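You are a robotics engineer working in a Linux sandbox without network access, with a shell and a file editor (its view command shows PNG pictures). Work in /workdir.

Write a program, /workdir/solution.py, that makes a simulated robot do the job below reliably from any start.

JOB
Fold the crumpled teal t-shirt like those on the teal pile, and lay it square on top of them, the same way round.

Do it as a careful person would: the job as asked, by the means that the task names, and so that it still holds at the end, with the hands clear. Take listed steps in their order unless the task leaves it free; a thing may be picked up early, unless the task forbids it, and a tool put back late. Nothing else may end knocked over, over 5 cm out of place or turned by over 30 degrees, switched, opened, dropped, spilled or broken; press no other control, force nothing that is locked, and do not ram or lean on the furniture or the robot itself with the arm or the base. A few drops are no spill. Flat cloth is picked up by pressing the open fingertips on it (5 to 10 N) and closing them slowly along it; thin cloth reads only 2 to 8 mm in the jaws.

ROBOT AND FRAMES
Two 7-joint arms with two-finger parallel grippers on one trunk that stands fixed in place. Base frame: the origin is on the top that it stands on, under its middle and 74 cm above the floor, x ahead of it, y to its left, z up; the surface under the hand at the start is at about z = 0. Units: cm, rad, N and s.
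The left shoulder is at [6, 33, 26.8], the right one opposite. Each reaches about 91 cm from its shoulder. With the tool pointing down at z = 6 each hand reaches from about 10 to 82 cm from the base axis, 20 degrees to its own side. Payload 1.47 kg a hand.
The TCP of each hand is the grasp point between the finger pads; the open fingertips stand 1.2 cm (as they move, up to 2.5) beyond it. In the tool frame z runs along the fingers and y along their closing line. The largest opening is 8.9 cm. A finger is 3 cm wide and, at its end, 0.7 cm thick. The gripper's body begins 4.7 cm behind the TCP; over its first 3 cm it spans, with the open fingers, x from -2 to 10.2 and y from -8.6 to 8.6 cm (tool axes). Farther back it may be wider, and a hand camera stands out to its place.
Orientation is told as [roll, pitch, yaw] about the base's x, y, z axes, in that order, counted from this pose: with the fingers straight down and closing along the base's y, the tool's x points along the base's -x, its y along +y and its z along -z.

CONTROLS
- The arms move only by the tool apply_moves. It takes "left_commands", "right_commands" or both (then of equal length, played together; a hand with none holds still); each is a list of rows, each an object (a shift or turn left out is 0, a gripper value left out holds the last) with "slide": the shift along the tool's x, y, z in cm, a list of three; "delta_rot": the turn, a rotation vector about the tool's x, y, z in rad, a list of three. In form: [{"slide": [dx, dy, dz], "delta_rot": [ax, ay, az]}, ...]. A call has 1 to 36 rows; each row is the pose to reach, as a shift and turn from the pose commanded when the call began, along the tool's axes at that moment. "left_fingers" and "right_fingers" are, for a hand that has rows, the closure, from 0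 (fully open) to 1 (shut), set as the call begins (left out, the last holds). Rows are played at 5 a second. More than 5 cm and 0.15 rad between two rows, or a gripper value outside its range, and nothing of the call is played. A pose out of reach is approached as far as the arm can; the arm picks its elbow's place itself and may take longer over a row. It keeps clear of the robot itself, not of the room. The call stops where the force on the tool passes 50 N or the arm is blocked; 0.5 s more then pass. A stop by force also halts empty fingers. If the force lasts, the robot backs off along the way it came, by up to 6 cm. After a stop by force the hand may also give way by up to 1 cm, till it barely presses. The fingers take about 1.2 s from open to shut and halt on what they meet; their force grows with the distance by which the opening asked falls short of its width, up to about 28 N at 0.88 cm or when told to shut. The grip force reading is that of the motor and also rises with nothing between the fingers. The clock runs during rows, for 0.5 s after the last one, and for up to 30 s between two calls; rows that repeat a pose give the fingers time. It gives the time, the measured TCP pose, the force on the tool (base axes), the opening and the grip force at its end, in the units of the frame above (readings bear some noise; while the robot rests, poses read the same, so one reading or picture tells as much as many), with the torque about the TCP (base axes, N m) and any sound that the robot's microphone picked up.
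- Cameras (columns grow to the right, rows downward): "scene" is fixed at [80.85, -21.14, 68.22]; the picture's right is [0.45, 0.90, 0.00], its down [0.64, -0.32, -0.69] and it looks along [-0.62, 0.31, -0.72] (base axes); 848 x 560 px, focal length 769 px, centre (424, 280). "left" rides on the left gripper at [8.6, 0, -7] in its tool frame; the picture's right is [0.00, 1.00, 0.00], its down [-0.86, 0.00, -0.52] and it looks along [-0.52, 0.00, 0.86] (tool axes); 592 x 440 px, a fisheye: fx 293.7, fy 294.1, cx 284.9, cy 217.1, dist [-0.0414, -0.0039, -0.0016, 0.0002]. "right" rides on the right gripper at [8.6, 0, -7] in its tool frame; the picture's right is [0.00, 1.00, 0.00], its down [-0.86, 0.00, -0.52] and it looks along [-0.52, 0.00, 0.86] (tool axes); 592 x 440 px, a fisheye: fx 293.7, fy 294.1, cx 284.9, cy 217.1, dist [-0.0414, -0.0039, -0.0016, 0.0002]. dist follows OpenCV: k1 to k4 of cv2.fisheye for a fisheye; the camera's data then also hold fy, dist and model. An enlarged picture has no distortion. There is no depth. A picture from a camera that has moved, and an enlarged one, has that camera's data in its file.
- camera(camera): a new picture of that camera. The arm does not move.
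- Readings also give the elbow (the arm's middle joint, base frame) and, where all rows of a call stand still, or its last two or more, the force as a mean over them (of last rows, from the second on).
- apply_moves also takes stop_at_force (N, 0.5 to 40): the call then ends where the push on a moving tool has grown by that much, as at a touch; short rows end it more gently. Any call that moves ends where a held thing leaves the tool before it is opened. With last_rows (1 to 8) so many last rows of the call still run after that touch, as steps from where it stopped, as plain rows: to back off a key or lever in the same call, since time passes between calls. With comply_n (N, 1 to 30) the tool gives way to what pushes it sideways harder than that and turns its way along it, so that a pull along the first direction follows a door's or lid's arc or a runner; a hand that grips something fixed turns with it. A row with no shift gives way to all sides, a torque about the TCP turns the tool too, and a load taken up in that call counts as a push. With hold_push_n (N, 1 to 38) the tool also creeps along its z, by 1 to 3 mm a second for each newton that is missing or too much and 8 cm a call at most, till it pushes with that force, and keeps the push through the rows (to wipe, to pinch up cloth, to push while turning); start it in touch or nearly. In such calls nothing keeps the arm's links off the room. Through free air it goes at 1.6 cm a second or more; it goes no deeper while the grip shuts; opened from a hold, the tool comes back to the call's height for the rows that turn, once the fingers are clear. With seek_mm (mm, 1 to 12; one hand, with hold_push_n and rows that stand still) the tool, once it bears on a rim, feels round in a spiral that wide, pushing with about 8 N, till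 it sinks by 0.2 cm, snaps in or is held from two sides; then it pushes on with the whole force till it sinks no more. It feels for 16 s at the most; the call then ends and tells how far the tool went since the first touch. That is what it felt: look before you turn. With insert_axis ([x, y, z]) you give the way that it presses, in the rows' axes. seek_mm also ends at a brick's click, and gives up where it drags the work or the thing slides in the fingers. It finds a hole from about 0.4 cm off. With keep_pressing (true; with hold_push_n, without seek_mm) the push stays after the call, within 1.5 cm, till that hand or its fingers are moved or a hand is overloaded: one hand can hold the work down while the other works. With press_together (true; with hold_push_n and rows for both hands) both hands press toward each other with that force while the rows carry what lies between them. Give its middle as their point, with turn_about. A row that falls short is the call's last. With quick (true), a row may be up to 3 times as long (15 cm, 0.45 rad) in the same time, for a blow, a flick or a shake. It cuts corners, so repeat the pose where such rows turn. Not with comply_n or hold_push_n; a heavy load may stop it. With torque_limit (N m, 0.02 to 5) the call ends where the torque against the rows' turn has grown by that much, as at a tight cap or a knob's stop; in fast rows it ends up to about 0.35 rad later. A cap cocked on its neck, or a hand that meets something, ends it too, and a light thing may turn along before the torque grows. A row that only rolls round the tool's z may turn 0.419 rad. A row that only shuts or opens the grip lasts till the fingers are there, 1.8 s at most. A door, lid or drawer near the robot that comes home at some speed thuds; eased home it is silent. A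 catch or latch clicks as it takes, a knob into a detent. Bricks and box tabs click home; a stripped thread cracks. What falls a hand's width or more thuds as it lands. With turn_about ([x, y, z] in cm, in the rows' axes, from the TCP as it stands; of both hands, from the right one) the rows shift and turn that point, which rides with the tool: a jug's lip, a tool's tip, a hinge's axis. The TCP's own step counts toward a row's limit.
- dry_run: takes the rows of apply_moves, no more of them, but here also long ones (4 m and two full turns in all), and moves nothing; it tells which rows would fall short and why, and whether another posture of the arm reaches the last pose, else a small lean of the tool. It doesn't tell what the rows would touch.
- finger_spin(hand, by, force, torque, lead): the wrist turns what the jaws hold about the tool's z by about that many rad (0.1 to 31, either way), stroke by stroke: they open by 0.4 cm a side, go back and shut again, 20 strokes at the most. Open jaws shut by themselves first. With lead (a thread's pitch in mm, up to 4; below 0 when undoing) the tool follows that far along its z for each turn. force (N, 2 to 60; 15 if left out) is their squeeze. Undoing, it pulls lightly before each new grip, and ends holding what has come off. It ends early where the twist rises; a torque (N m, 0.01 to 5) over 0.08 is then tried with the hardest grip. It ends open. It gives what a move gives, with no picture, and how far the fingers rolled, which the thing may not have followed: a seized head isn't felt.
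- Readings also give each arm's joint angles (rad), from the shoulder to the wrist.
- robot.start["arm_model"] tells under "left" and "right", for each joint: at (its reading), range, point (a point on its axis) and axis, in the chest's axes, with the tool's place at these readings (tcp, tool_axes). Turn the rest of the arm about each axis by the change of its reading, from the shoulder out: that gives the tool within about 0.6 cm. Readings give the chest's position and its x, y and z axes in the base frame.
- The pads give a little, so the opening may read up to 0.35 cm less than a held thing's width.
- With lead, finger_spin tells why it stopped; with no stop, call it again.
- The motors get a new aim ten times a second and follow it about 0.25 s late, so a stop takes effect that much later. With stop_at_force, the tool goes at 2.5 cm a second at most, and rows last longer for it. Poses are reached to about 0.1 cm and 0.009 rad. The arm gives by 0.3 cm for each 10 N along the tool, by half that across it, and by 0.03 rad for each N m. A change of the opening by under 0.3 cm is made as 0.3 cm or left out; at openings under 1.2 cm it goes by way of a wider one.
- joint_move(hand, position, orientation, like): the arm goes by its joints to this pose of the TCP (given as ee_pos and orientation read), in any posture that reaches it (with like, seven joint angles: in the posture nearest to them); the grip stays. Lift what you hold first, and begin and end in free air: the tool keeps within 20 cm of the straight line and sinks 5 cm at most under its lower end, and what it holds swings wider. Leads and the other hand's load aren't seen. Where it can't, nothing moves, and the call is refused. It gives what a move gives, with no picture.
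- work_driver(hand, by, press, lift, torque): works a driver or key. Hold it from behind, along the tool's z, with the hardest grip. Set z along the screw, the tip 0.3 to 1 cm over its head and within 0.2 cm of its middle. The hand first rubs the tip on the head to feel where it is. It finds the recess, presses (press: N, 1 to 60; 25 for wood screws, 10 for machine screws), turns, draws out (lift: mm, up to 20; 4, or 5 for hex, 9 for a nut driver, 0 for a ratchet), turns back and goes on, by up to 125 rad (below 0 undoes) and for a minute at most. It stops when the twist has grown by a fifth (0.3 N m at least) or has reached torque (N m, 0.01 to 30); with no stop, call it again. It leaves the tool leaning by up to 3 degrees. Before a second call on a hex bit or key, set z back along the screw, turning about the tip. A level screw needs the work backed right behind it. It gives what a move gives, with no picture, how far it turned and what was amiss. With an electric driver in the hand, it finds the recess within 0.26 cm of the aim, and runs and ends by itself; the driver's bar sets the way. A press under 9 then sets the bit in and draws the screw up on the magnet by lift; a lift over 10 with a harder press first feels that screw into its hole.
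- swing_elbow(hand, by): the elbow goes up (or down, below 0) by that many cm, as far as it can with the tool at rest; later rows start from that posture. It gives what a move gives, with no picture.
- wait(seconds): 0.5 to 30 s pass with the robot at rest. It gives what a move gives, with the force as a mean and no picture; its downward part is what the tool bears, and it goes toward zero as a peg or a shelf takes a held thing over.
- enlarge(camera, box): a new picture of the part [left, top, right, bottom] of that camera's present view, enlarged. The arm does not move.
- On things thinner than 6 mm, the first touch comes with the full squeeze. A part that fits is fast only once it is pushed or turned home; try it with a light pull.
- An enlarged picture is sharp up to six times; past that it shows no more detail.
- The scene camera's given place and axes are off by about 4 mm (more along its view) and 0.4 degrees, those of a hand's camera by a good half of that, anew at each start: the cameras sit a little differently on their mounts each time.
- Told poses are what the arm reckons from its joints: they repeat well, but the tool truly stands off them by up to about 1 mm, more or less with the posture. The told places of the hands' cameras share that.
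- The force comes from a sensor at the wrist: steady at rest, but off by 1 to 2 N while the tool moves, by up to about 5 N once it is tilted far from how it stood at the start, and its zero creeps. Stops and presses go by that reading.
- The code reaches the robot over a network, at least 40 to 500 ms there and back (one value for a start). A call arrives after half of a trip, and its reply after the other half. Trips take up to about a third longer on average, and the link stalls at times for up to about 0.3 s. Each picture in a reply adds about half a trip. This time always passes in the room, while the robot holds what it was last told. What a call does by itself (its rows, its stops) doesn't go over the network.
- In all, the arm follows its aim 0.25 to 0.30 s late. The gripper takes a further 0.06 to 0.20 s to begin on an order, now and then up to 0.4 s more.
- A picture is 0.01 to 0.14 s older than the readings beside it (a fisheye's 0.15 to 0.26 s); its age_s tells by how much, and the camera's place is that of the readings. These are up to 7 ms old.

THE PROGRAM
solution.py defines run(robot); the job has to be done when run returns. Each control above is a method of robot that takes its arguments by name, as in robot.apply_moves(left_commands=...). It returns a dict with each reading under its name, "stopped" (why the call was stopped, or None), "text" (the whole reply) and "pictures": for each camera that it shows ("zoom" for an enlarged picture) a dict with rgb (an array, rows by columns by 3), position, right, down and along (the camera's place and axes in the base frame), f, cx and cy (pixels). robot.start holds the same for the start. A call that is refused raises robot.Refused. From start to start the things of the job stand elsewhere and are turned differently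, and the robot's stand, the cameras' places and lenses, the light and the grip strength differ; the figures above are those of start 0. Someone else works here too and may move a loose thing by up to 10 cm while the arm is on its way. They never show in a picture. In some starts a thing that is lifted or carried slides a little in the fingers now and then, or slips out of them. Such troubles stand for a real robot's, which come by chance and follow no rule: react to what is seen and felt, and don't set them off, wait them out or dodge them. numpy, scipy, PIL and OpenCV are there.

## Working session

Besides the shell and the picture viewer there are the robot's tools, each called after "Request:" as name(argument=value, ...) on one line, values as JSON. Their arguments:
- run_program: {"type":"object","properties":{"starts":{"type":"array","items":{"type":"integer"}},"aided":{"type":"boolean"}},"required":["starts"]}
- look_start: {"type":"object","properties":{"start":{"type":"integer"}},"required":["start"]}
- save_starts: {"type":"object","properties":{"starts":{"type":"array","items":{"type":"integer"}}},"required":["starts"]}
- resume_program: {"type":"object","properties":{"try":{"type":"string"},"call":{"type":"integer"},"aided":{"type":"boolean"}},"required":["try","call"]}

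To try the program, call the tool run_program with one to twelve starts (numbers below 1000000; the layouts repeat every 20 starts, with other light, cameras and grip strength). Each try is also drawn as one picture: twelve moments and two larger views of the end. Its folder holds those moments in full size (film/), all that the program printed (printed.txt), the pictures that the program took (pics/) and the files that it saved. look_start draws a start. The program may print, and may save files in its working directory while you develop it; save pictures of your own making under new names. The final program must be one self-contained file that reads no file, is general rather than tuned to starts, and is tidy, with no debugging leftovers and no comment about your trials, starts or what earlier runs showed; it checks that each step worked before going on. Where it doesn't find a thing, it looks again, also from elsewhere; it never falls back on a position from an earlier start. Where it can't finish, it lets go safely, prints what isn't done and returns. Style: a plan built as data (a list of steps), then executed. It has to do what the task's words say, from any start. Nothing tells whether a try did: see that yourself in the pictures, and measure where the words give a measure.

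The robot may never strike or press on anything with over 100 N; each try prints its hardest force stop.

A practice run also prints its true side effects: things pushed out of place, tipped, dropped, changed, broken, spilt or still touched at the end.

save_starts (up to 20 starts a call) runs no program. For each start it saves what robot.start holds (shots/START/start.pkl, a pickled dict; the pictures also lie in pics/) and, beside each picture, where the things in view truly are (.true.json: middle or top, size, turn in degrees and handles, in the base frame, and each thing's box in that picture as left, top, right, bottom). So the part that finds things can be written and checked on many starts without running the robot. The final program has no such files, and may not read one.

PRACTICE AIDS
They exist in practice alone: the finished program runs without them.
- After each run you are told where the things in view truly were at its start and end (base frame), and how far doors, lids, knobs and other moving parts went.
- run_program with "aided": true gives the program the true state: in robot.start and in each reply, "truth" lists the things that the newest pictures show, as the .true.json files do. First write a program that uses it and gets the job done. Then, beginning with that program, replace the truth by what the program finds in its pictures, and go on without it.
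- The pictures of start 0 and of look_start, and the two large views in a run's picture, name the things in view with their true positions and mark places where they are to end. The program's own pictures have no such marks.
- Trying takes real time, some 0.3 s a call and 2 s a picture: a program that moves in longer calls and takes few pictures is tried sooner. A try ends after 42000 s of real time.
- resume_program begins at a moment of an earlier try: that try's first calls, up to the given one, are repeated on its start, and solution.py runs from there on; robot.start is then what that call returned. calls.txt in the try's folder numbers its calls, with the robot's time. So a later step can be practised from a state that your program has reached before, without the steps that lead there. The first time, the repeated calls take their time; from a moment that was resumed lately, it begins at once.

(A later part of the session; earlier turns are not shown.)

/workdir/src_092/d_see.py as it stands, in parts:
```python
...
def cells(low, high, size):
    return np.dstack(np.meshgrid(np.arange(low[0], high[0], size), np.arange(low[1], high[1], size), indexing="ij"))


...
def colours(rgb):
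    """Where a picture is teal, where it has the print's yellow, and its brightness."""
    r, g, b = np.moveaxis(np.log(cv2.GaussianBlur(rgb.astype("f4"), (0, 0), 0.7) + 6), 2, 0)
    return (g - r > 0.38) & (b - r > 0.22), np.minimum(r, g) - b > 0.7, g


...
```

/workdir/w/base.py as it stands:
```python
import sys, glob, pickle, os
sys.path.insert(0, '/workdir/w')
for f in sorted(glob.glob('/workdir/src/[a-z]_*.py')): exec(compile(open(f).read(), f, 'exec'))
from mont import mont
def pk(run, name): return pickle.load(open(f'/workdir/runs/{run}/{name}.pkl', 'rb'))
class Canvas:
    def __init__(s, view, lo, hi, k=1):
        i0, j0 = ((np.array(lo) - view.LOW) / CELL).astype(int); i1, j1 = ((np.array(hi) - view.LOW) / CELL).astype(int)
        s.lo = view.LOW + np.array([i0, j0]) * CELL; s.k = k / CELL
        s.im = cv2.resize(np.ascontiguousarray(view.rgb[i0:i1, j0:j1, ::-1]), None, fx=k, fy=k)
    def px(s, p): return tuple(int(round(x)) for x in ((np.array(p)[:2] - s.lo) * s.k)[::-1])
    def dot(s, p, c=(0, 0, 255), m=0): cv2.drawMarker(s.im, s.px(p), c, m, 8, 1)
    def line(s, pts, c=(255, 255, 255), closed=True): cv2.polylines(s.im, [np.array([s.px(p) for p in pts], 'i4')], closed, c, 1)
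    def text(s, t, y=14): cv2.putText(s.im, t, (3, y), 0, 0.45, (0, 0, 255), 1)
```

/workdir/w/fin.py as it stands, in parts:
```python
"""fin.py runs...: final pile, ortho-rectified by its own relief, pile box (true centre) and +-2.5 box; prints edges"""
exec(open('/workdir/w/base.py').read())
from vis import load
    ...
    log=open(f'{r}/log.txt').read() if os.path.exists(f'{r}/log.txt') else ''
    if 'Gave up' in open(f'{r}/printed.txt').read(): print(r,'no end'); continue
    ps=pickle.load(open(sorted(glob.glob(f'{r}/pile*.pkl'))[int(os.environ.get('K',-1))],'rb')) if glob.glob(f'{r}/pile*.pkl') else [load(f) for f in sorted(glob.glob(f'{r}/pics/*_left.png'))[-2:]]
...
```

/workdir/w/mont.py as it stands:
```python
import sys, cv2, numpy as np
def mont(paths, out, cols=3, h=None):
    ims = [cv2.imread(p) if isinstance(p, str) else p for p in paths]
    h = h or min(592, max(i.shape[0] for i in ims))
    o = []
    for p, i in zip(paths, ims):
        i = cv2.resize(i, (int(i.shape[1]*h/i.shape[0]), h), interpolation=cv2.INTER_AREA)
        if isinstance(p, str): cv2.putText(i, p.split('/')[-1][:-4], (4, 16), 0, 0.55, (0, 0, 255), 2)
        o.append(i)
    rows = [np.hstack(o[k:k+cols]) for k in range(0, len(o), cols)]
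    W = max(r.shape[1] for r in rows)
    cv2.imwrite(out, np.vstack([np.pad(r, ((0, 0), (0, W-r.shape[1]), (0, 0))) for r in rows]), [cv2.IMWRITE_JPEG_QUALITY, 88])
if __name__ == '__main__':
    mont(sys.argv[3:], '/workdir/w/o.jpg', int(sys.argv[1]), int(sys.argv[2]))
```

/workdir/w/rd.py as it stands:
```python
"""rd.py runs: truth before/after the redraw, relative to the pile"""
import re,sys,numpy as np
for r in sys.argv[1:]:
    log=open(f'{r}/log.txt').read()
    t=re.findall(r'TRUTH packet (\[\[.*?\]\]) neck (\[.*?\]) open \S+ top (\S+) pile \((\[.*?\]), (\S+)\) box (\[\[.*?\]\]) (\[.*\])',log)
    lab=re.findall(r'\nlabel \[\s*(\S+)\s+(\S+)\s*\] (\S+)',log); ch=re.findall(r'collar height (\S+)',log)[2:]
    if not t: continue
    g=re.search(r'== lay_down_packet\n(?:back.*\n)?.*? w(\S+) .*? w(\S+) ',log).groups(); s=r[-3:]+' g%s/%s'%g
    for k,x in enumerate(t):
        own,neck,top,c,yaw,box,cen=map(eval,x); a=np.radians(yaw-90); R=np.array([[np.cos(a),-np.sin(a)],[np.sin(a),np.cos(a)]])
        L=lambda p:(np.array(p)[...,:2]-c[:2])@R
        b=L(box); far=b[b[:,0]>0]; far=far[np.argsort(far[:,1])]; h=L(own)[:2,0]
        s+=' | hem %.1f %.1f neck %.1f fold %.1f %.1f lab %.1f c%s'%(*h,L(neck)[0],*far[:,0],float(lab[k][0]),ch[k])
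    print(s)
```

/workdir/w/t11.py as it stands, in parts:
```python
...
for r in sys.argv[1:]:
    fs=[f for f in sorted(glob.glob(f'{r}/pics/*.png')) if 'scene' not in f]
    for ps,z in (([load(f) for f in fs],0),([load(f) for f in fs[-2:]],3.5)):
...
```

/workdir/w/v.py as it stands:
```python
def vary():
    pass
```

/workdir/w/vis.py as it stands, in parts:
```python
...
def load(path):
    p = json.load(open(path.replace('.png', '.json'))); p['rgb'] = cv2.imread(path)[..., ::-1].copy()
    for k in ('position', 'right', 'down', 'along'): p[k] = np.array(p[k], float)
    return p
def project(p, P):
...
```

```bash
cd /workdir; sed -i "s/if 'Gave up' in open(f'{r}\/printed.txt').read(): print(r,'no end'); continue/if 'on the pile; draw' in open(f'{r}\/printed.txt').read(): print(r,'no end'); continue/" w/fin.py; python3 w/fin.py runs/092_* | cut -c1-90
```

```text
092_start346 u -17.4..20.0 (37.4) v -15.4..14.4 (29.8) fill 0.88 h [5.  6.  7.2] top 0 nec
092_start347 u -18.0..17.5 (35.5) v -16.1..13.5 (29.6) fill 0.90 h [5.6 6.2 7. ] top 0 nec
092_start348 u -17.8..18.6 (36.4) v -15.9..15.5 (31.4) fill 0.88 h [5.8 7.  7.8] top 0 nec
092_start349 u -17.4..19.1 (36.5) v -15.1..15.5 (30.6) fill 0.92 h [5.  6.4 7.2] top 0 nec
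092_start350 u -18.6..19.4 (38.0) v -15.8..14.1 (29.9) fill 0.91 h [5.4 6.4 7. ] top 0 nec
092_start351 u -17.6..17.1 (34.8) v -15.4..14.5 (29.9) fill 0.90 h [5.8 6.6 7.4] top 0 nec
092_start352 u -18.2..18.4 (36.6) v -15.1..14.2 (29.4) fill 0.92 h [5.  6.  6.8] top 0 nec
092_start353 u -17.9..18.6 (36.5) v -15.4..14.6 (30.0) fill 0.90 h [4.8 5.4 6.2] top 0 nec
092_start354 u -16.8..17.8 (34.5) v -15.9..14.9 (30.8) fill 0.92 h [5.6 6.4 8. ] top 0 nec
092_start355 u -16.9..20.2 (37.1) v -14.2..15.9 (30.1) fill 0.88 h [5.2 6.4 7.2] top 0 nec
092_start356 u -18.5..18.4 (36.9) v -13.6..14.8 (28.4) fill 0.92 h [5.2 5.6 6.4] top 0 nec
092_start358 u -17.1..19.2 (36.4) v -13.5..16.4 (29.9) fill 0.90 h [5.6 6.4 7.2] top 0 nec
```

View /workdir/w/o.jpg

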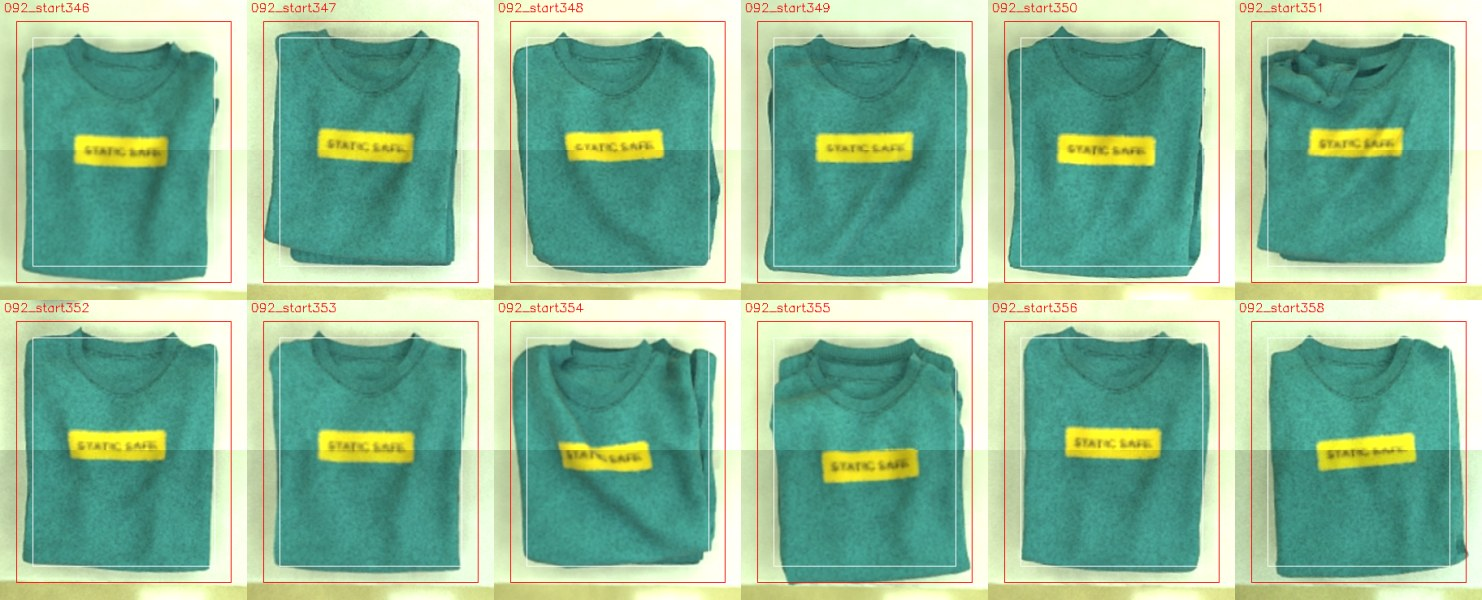

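```bash
cd /workdir && cat > w/pre.py <<'E'
"""pre.py runs: collar end of the packet at each look after the lay-down"""
exec(open('/workdir/w/base.py').read())
from vis import load
ims=[]
for r in sys.argv[1:]:
    c=np.array({1:(42,35),4:(47,50),7:(47,35),8:(42,50),16:(42,50),19:(42,50),11:(42,45),12:(37,45),18:(47,50)}.get(int(r.split('start')[1])%20,(47,45)),float)
    fs=sorted(glob.glob(f'{r}/pics/*.png')); last=max(i for i,f in enumerate(fs) if 'right' in f); fs=fs[last+1:]; fs=fs[len(fs)%2:]
    for k in eval(os.environ.get('K','[0,-2]')):
        p=load(fs[k]); g=cells((-21,-18),(5,18),0.1); im=cv2.remap(p['rgb'],*project(p,np.dstack([c+g,np.interp(g[...,0],[-17,-10,0],[4.3,5.5,5.8])])),cv2.INTER_CUBIC)
        im=np.ascontiguousarray(np.clip(im*(np.array([65,145,130])/np.median(im[colours(im)[0]],0)),0,255).astype('u1')[...,::-1])
        for a in (-15,-10,-5,0): cv2.line(im,(0,(a+21)*10),(12,(a+21)*10),(0,0,255),1); cv2.line(im,(348,(a+21)*10),(360,(a+21)*10),(0,0,255),1)
        cv2.putText(im,r[-3:]+' %d'%k,(4,14),0,0.5,(0,0,255),1); ims.append(im)
mont(ims,'/workdir/w/o.jpg',4,260)
E
K=[0] python3 w/pre.py runs/092_*; for s in 347 351 354 355; do echo $s; tail -32 runs/092_start$s/calls.txt | awk '{printf "%s:%s%s ", $1, $2, substr($4,1,1)}'; echo; done
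```

```text
347
113:184.4a 114:189.5a 115:190.6a 116:192.0a 117:193.4a 118:194.8a 119:196.1a 120:199.2a 121:200.4a 122:206.1a 123:209.2a 124:210.9a 125:214.0a 126:216.0a 127:218.9a 128:222.0a 129:224.0a 130:224.2c 131:225.7a 132:225.9c 133:229.5a 134:231.8a 135:235.0a 136:236.9a 137:241.3a 138:243.6a 139:245.1a 140:247.9a 141:249.8a 142:249.9c 143:251.6a 144:251.7c 
351
116:238.5a 117:244.6a 118:248.2a 119:251.1a 120:254.5a 121:257.3a 122:260.6a 123:263.5a 124:266.7a 125:267.2c 126:269.3a 127:269.7c 128:273.2a 129:275.2a 130:278.2a 131:280.4a 132:282.4a 133:284.0a 134:287.0a 135:289.2a 136:291.0a 137:292.6a 138:295.6a 139:297.8a 140:302.6a 141:305.2a 142:307.2a 143:309.8a 144:312.0a 145:312.5c 146:314.5a 147:314.9c 
354
118:208.1a 119:209.6a 120:211.0a 121:213.8a 122:215.2a 123:220.9a 124:224.6a 125:226.3a 126:229.7a 127:232.1a 128:235.1a 129:237.7a 130:239.8a 131:245.0j 132:246.7a 133:247.0c 134:248.8j 135:250.5a 136:250.8c 137:253.9a 138:255.7a 139:258.4a 140:260.4a 141:265.0a 142:267.4a 143:269.5a 144:272.5a 145:274.4a 146:274.7c 147:276.4j 148:278.1a 149:278.3c 
355
151:274.2a 152:276.0a 153:276.1c 154:277.6a 155:277.8c 156:281.2a 157:283.4a 158:286.1a 159:287.9a 160:289.4a 161:290.7a 162:293.4a 163:295.2a 164:296.7a 165:297.9a 166:300.5a 167:302.4a 168:304.2a 169:305.5a 170:308.3a 171:310.3a 172:317.6a 173:319.8a 174:321.8a 175:324.7a 176:325.7a 177:327.4j 178:328.2a 179:329.1a 180:329.9a 181:330.7a 182:335.0j 
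```

View /workdir/w/o.jpg

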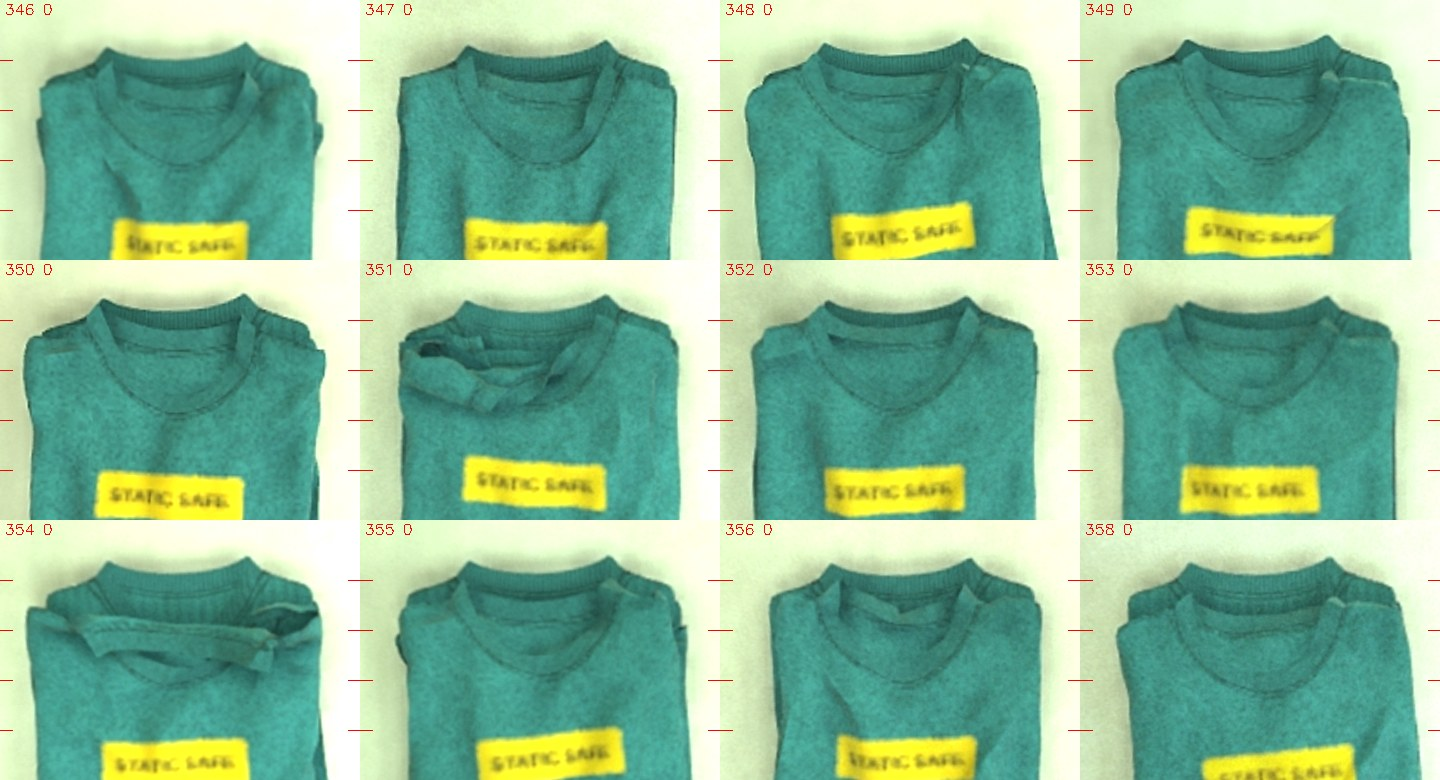

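```bash
cd /workdir && for n in 077 079 081 083 084 085; do d=$(ls -d runs/${n}_*| head -1); echo "## $d"; sed -n '/^def resume2/,/^LAY/p' $d/solution.py | cut -c1-220 | head -14; python3 w/rd.py $d | cut -c1-250; done; sed -n '/== draw_shoulders/,/== check_sq/p' runs/091_start334/log.txt | sed -E 's/ (g|e|j)[-0-9][^ ]*//g' | cut -d'|' -f1; grep felt runs/091_*/log.txt | cut -c15-34 | tr '\n' ' '
```

```text
## runs/077_start233
def resume2(job):
    job.packet = None; job.arms.holding = set(HANDS)
    PLAN[:] = [Stage("x", [hang, check_hang, shot, lay_out, fold_far_side, see_spread], attempts=1)]
LAY = {1: (42, 35), 4: (47, 50), 7: (47, 35), 8: (42, 50), 16: (42, 50), 19: (42, 50), 11: (42, 45), 12: (37, 45), 18: (47, 50)}
## runs/079_start228
def resume2(job):
    job.packet = None; job.arms.holding = set(HANDS)
    PLAN[:] = [Stage("x", [hang, check_hang, shot, lay_out, fold_far_side, see_spread], attempts=1)]
LAY = {1: (42, 35), 4: (47, 50), 7: (47, 35), 8: (42, 50), 16: (42, 50), 19: (42, 50), 11: (42, 45), 12: (37, 45), 18: (47, 50)}
## runs/081_start248
def resume2(job):
    job.packet = None; job.arms.holding = set(HANDS)
    PLAN[:] = [Stage("x", [check_hang, again], attempts=1)] + PLAN[2:5]
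    PLAN[1].attempts = PLAN[-1].attempts = 1
LAY = {1: (42, 35), 4: (47, 50), 7: (47, 35), 8: (42, 50), 16: (42, 50), 19: (42, 50), 11: (42, 45), 12: (37, 45), 18: (47, 50)}
## runs/083_start266
def resume2(job):
    global CENTRE
    CENTRE = job.pile.frame.origin
    job.packet = None; job.arms.holding = set(HANDS); job.height = 3.71
    PLAN[:] = [Stage("x", [rel, stroke, see_packet], attempts=1)]
LAY = {1: (42, 35), 4: (47, 50), 7: (47, 35), 8: (42, 50), 16: (42, 50), 19: (42, 50), 11: (42, 45), 12: (37, 45), 18: (47, 50)}
## runs/084_start266
def resume2(job):
    global CENTRE
    CENTRE = job.pile.frame.origin
    job.packet = None; job.arms.holding = set(HANDS); job.height = 3.71
    PLAN[:] = [Stage("x", [rel, stroke, see_packet], attempts=1)]
LAY = {1: (42, 35), 4: (47, 50), 7: (47, 35), 8: (42, 50), 16: (42, 50), 19: (42, 50), 11: (42, 45), 12: (37, 45), 18: (47, 50)}
## runs/085_start266
def resume2(job):
    global CENTRE
    CENTRE = job.pile.frame.origin
    job.packet = None; job.arms.holding = set(HANDS); job.height = 3.71
    PLAN[:] = [Stage("x", [rel, tip_collar_back, lambda job: [Shot()], see_packet, draw_shoulders, lambda job: [Shot()], see_packet], attempts=1)]
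LAY = {1: (42, 35), 4: (47, 50), 7: (47, 35), 8: (42, 50), 16: (42, 50), 19: (42, 50), 11: (42, 45), 12: (37, 45), 18: (47, 50)}
== draw_shoulders
#132 t=223 apply 34.8,56.0,24.6 o-0.15,-0.00,1.57 F0.2,0.2,-0.2 w4.83 
#133 t=225 apply 34.8,56.0,11.8 o-0.15,0.01,1.57 F0.1,0.1,-0.3 w4.83 
#134 t=228 apply 34.9,56.1,6.8 o-0.15,-0.00,1.57 F-0.1,0.0,0.0 w4.83 
#135 t=230 apply 37.4,56.1,6.9 o-0.15,0.00,1.57 F-0.4,0.1,0.1 w0.0 
#136 t=232 apply 37.4,56.1,6.9 o-0.15,0.00,1.57 F-0.5,0.2,-0.2 w3.99 
#137 t=233 apply 35.3,56.1,11.8 o-0.16,0.00,1.57 F0.2,0.0,-0.3 w5.28 
#138 t=236 apply 35.4,56.1,6.7 o-0.14,0.00,1.57 F0.1,0.1,-0.1 w5.28 
#139 t=237 apply 38.1,56.1,6.9 o-0.15,-0.00,1.58 F-0.1,0.0,-0.1 w0.0 
#140 t=239 apply 38.0,56.1,6.9 o-0.15,-0.00,1.58 F-0.3,0.0,-0.1 w3.99 
#141 t=240 apply 35.8,56.1,11.6 o-0.16,0.00,1.57 F0.0,0.0,-0.3 w5.79 
#142 t=243 apply 35.9,56.1,6.6 o-0.14,0.00,1.57 F0.3,0.2,0.1 w5.79 
#143 t=244 apply 38.8,56.1,6.9 o-0.15,-0.00,1.57 F-0.6,0.0,0.6 w0.0 
#144 t=246 apply 38.8,56.1,6.9 o-0.15,-0.00,1.57 F-0.3,0.0,-0.2 w3.99 
#145 t=247 apply 36.4,56.1,11.6 o-0.15,-0.01,1.57 F0.0,0.0,-0.2 w6.27 
#146 t=250 apply 36.4,56.0,6.5 o-0.15,0.01,1.57 F0.0,0.0,0.1 w6.27 
#147 t=252 apply 39.6,56.1,6.8 o-0.15,0.00,1.57 F-2.0,-0.6,3.7 w0.21 
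#148 t=256 apply 30.0,56.7,10.0 o-0.30,-0.01,1.57 F0.4,-0.2,-0.1 w0.21 
#149 t=259 apply 29.9,56.8,10.0 o-0.30,-0.00,1.57 F-0.1,0.1,0.0 w5.52 
#150 t=260 apply 28.7,56.7,21.8 o-0.30,-0.01,1.57 F0.0,0.2,-0.3 w5.52 
== check_square
328/log.txt:felt 3.7 329/log.txt:felt 3.7 330/log.txt:felt 3.6 331/log.txt:felt 3.7 332/log.txt:felt 3.7 333/log.txt:felt 3.7 334/log.txt:felt 3.6 336/log.txt:felt 3.7 338/log.txt:felt 3.7 339/log.txt:felt 3.7 341/log.txt:felt 3.6 344/log.txt:felt 3.6 Traceback (most recent call last):
  File "/workdir/w/rd.py", line 8, in <module>
    g=re.search(r'== lay_down_packet\n(?:back.*\n)?.*? w(\S+) .*? w(\S+) ',log).groups(); s=r[-3:]+' g%s/%s'%g
      ^^^^^^^^^^^^^^^^^^^^^^^^^^^^^^^^^^^^^^^^^^^^^^^^^^^^^^^^^^^^^^^^^^^^^^^^^^^^^^^^
AttributeError: 'NoneType' object has no attribute 'groups'
Traceback (most recent call last):
  File "/workdir/w/rd.py", line 8, in <module>
    g=re.search(r'== lay_down_packet\n(?:back.*\n)?.*? w(\S+) .*? w(\S+) ',log).groups(); s=r[-3:]+' g%s/%s'%g
      ^^^^^^^^^^^^^^^^^^^^^^^^^^^^^^^^^^^^^^^^^^^^^^^^^^^^^^^^^^^^^^^^^^^^^^^^^^^^^^^^
AttributeError: 'NoneType' object has no attribute 'groups'
Traceback (most recent call last):
  File "/workdir/w/rd.py", line 8, in <module>
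    g=re.search(r'== lay_down_packet\n(?:back.*\n)?.*? w(\S+) .*? w(\S+) ',log).groups(); s=r[-3:]+' g%s/%s'%g
      ^^^^^^^^^^^^^^^^^^^^^^^^^^^^^^^^^^^^^^^^^^^^^^^^^^^^^^^^^^^^^^^^^^^^^^^^^^^^^^^^
AttributeError: 'NoneType' object has no attribute 'groups'
```

```bash
cd /workdir && grep -l "def .*stroke\|def .*brush\|def .*sweep\|def smooth_" runs/0[5-8]*/solution.py | cut -d/ -f2 | tr '\n' ' '; echo; for r in runs/091_* runs/089_*; do echo -n "$(basename $r | tail -c4) $(grep felt $r/log.txt | cut -c6-9) "; sed -n '/== draw_shoulders/,/== check_sq/p' $r/log.txt | grep "^#" | sed -n '2,4p' | sed -E 's/#[0-9]+ t=[0-9]+ apply //; s/ o[^ ]+//g; s/ (g|j|e)[^ ]+//g; s/[-0-9.]+,[-0-9.]+,//g' | tr '\n' ';'; echo; done
```

```text
050_start122 051_start172 052_start180 052_start181 052_start182 052_start183 052_start184 052_start186 052_start187 052_start188 052_start191 052_start192 052_start198 052_start199 053_start199 054_start200 054_start201 054_start202 054_start203 054_start204 054_start206 054_start207 054_start208 054_start209 054_start211 054_start212 054_start219 055_start219 056_start200 057_start200 058_start219 083_start266 084_start266 085_start266 
328 3.71 11.8 F0.7 w4.81 | 12.1 F0.6 w4.72;6.9 F1.2 w4.84 | 7.0 F0.6 w4.72;7.0 F3.3 w0.4 | 7.2 F3.0 w0.23;
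329 3.77 11.9 F0.3 w4.84 | 11.9 F-0.2 w4.97;6.9 F0.6 w4.88 | 6.9 F1.0 w4.68;7.0 F2.7 w0.23 | 7.1 F2.2 w0.23;
330 3.67 11.9 F-0.1 w4.8 | 11.8 F0.0 w4.95;6.8 F0.7 w4.83 | 6.9 F0.6 w4.95;7.0 F5.1 w0.27 | 7.1 F3.9 w0.33;
331 3.75 11.9 F-0.2 w4.84 | 11.9 F0.0 w4.76;6.9 F0.7 w4.84 | 7.0 F0.2 w4.76;7.0 F3.0 w0.23 | 7.0 F1.2 w0.29;
332 3.70 11.8 F0.7 w4.79 | 11.8 F0.0 w4.73;6.8 F1.3 w4.79 | 6.9 F3.4 w4.73;7.0 F4.2 w0.24 | 7.2 F6.8 w0.24;
333 3.73 11.8 F0.0 w4.84 | 11.8 F-0.5 w4.95;6.9 F0.2 w4.84 | 7.0 F0.0 w4.95;7.0 F0.8 w0.2 | 7.0 F2.1 w0.24;
334 3.69 11.8 F-0.3 w4.83 | 11.8 F0.1 w4.71;6.8 F0.0 w4.83 | 6.8 F1.9 w4.71;6.9 F0.1 w0.0 | 7.1 F4.3 w0.21;
336 3.71 11.9 F0.9 w4.75 | 11.9 F-0.5 w4.72;6.8 F1.4 w4.75 | 7.1 F0.3 w4.72;7.0 F3.2 w0.36 | 7.1 F3.0 w0.23;
338 3.71 11.9 F0.3 w4.8 | 12.0 F-0.1 w4.72;6.9 F0.6 w4.8 | 7.2 F0.7 w4.72;7.0 F2.9 w0.32 | 7.3 F3.9 w0.19;
339 3.77 11.9 F-0.2 w4.76 | 12.0 F0.1 w4.68;6.9 F0.9 w4.76 | 7.1 F-0.1 w4.68;7.0 F4.0 w0.28 | 7.2 F1.5 w0.2;
341 3.69 11.8 F0.4 w4.8 | 11.9 F-0.1 w4.68;6.8 F1.9 w4.8 | 6.8 F0.8 w4.68;7.0 F9.0 w0.23 | 7.0 F2.4 w0.2;
344 3.67 11.8 F-0.2 w4.76 | 12.0 F-0.2 w4.69;6.9 F0.6 w4.79 | 7.0 F0.4 w4.69;6.9 F2.8 w0.24 | 7.1 F2.7 w0.21;
300 3.6 11.8 F0.0 w4.84 | 11.6 F0.0 w4.72;6.7 F0.2 w4.84 | 6.8 F0.1 w4.72;6.8 F2.1 w0.24 | 6.9 F2.0 w0.2;
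302 3.72 11.9 F0.5 w4.84 | 11.9 F0.1 w4.68;6.9 F2.1 w4.88 | 6.9 F0.2 w4.68;7.0 F5.3 w0.27 | 7.0 F0.8 w0.2;
303 3.64 11.9 F-0.1 w4.76 | 11.8 F1.0 w4.73;6.8 F1.4 w4.76 | 6.7 F0.8 w4.73;6.8 F3.3 w0.31 | 7.0 F3.1 w0.23;
306 3.69 11.8 F0.0 w4.83 | 11.9 F0.0 w4.68;6.9 F1.1 w4.83 | 7.0 F1.4 w4.72;7.1 F9.0 w0.44 | 7.2 F4.9 w0.4;
308 3.72 11.9 F0.1 w4.8 | 12.0 F0.0 w4.68;6.8 F0.7 w4.8 | 7.1 F0.6 w4.68;7.0 F4.1 w0.33 | 7.2 F2.9 w0.23;
309 3.69 11.8 F0.2 w4.83 | 11.9 F0.1 w4.71;6.8 F0.4 w4.83 | 6.9 F0.7 w4.71;6.9 F0.7 w0.24 | 7.0 F2.8 w0.33;
310 3.76 11.9 F0.4 w4.81 | 11.8 F-0.4 w4.97;6.9 F0.3 w4.84 | 6.8 F-0.2 w4.97;7.0 F0.8 w0.29 | 7.1 F1.8 w0.21;
312 3.70 11.8 F0.1 w4.8 | 11.8 F0.1 w4.67;6.9 F0.6 w4.8 | 6.9 F2.3 w4.67;7.0 F5.1 w0.24 | 7.1 F7.1 w0.24;
313 3.73 11.8 F0.3 w4.76 | 11.9 F-0.1 w4.96;6.8 F1.2 w4.76 | 6.9 F0.4 w4.96;7.0 F4.9 w0.24 | 7.0 F1.2 w0.27;
315 3.69 11.9 F0.2 w4.83 | 11.8 F0.1 w4.92;6.8 F0.7 w4.83 | 6.9 F1.2 w4.92;7.0 F4.3 w0.33 | 7.2 F4.8 w0.24;
321 3.70 11.7 F-0.3 w4.76 | 11.9 F0.4 w4.72;6.9 F2.0 w4.8 | 6.8 F1.3 w4.76;7.0 F9.8 w0.2 | 7.2 F3.6 w0.36;
327 3.70 11.9 F-0.3 w4.77 | 11.9 F-0.1 w4.67;6.8 F0.9 w4.77 | 6.9 F1.2 w4.67;7.1 F5.1 w0.24 | 7.0 F2.9 w0.19;
```

```bash
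cd /workdir; ls; cat mk.sh; wc -l src/* solution.py; ls runs | tail -30
```

```text
mk.sh
pics
runs
shots
solution.py
src
src_039
src_042
src_054
src_060
src_082
src_086
src_089
src_091
src_092
src_foldend
start0
w
cd /workdir
if [ "$1" = final ]; then cat src/[a-z]_*.py | grep -v '# dev$' > solution.py; else cat src/[a-z]_*.py src/dev0.py w/v.py w/e.py > solution.py; fi
python3 -m pyflakes solution.py 2>/dev/null; python3 -c "import ast;ast.parse(open('solution.py').read())"
    28 src/a_head.py
   148 src/b_poses.py
   303 src/c_arms.py
   145 src/d_see.py
    25 src/dev0.py
   124 src/e_read.py
   515 src/f_job.py
  1246 solution.py
  2534 total
089_start313
089_start315
089_start321
089_start327
090_start337
090_start345
091_start328
091_start329
091_start330
091_start331
091_start332
091_start333
091_start334
091_start336
091_start338
091_start339
091_start341
091_start344
092_start346
092_start347
092_start348
092_start349
092_start350
092_start351
092_start352
092_start353
092_start354
092_start355
092_start356
092_start358
```

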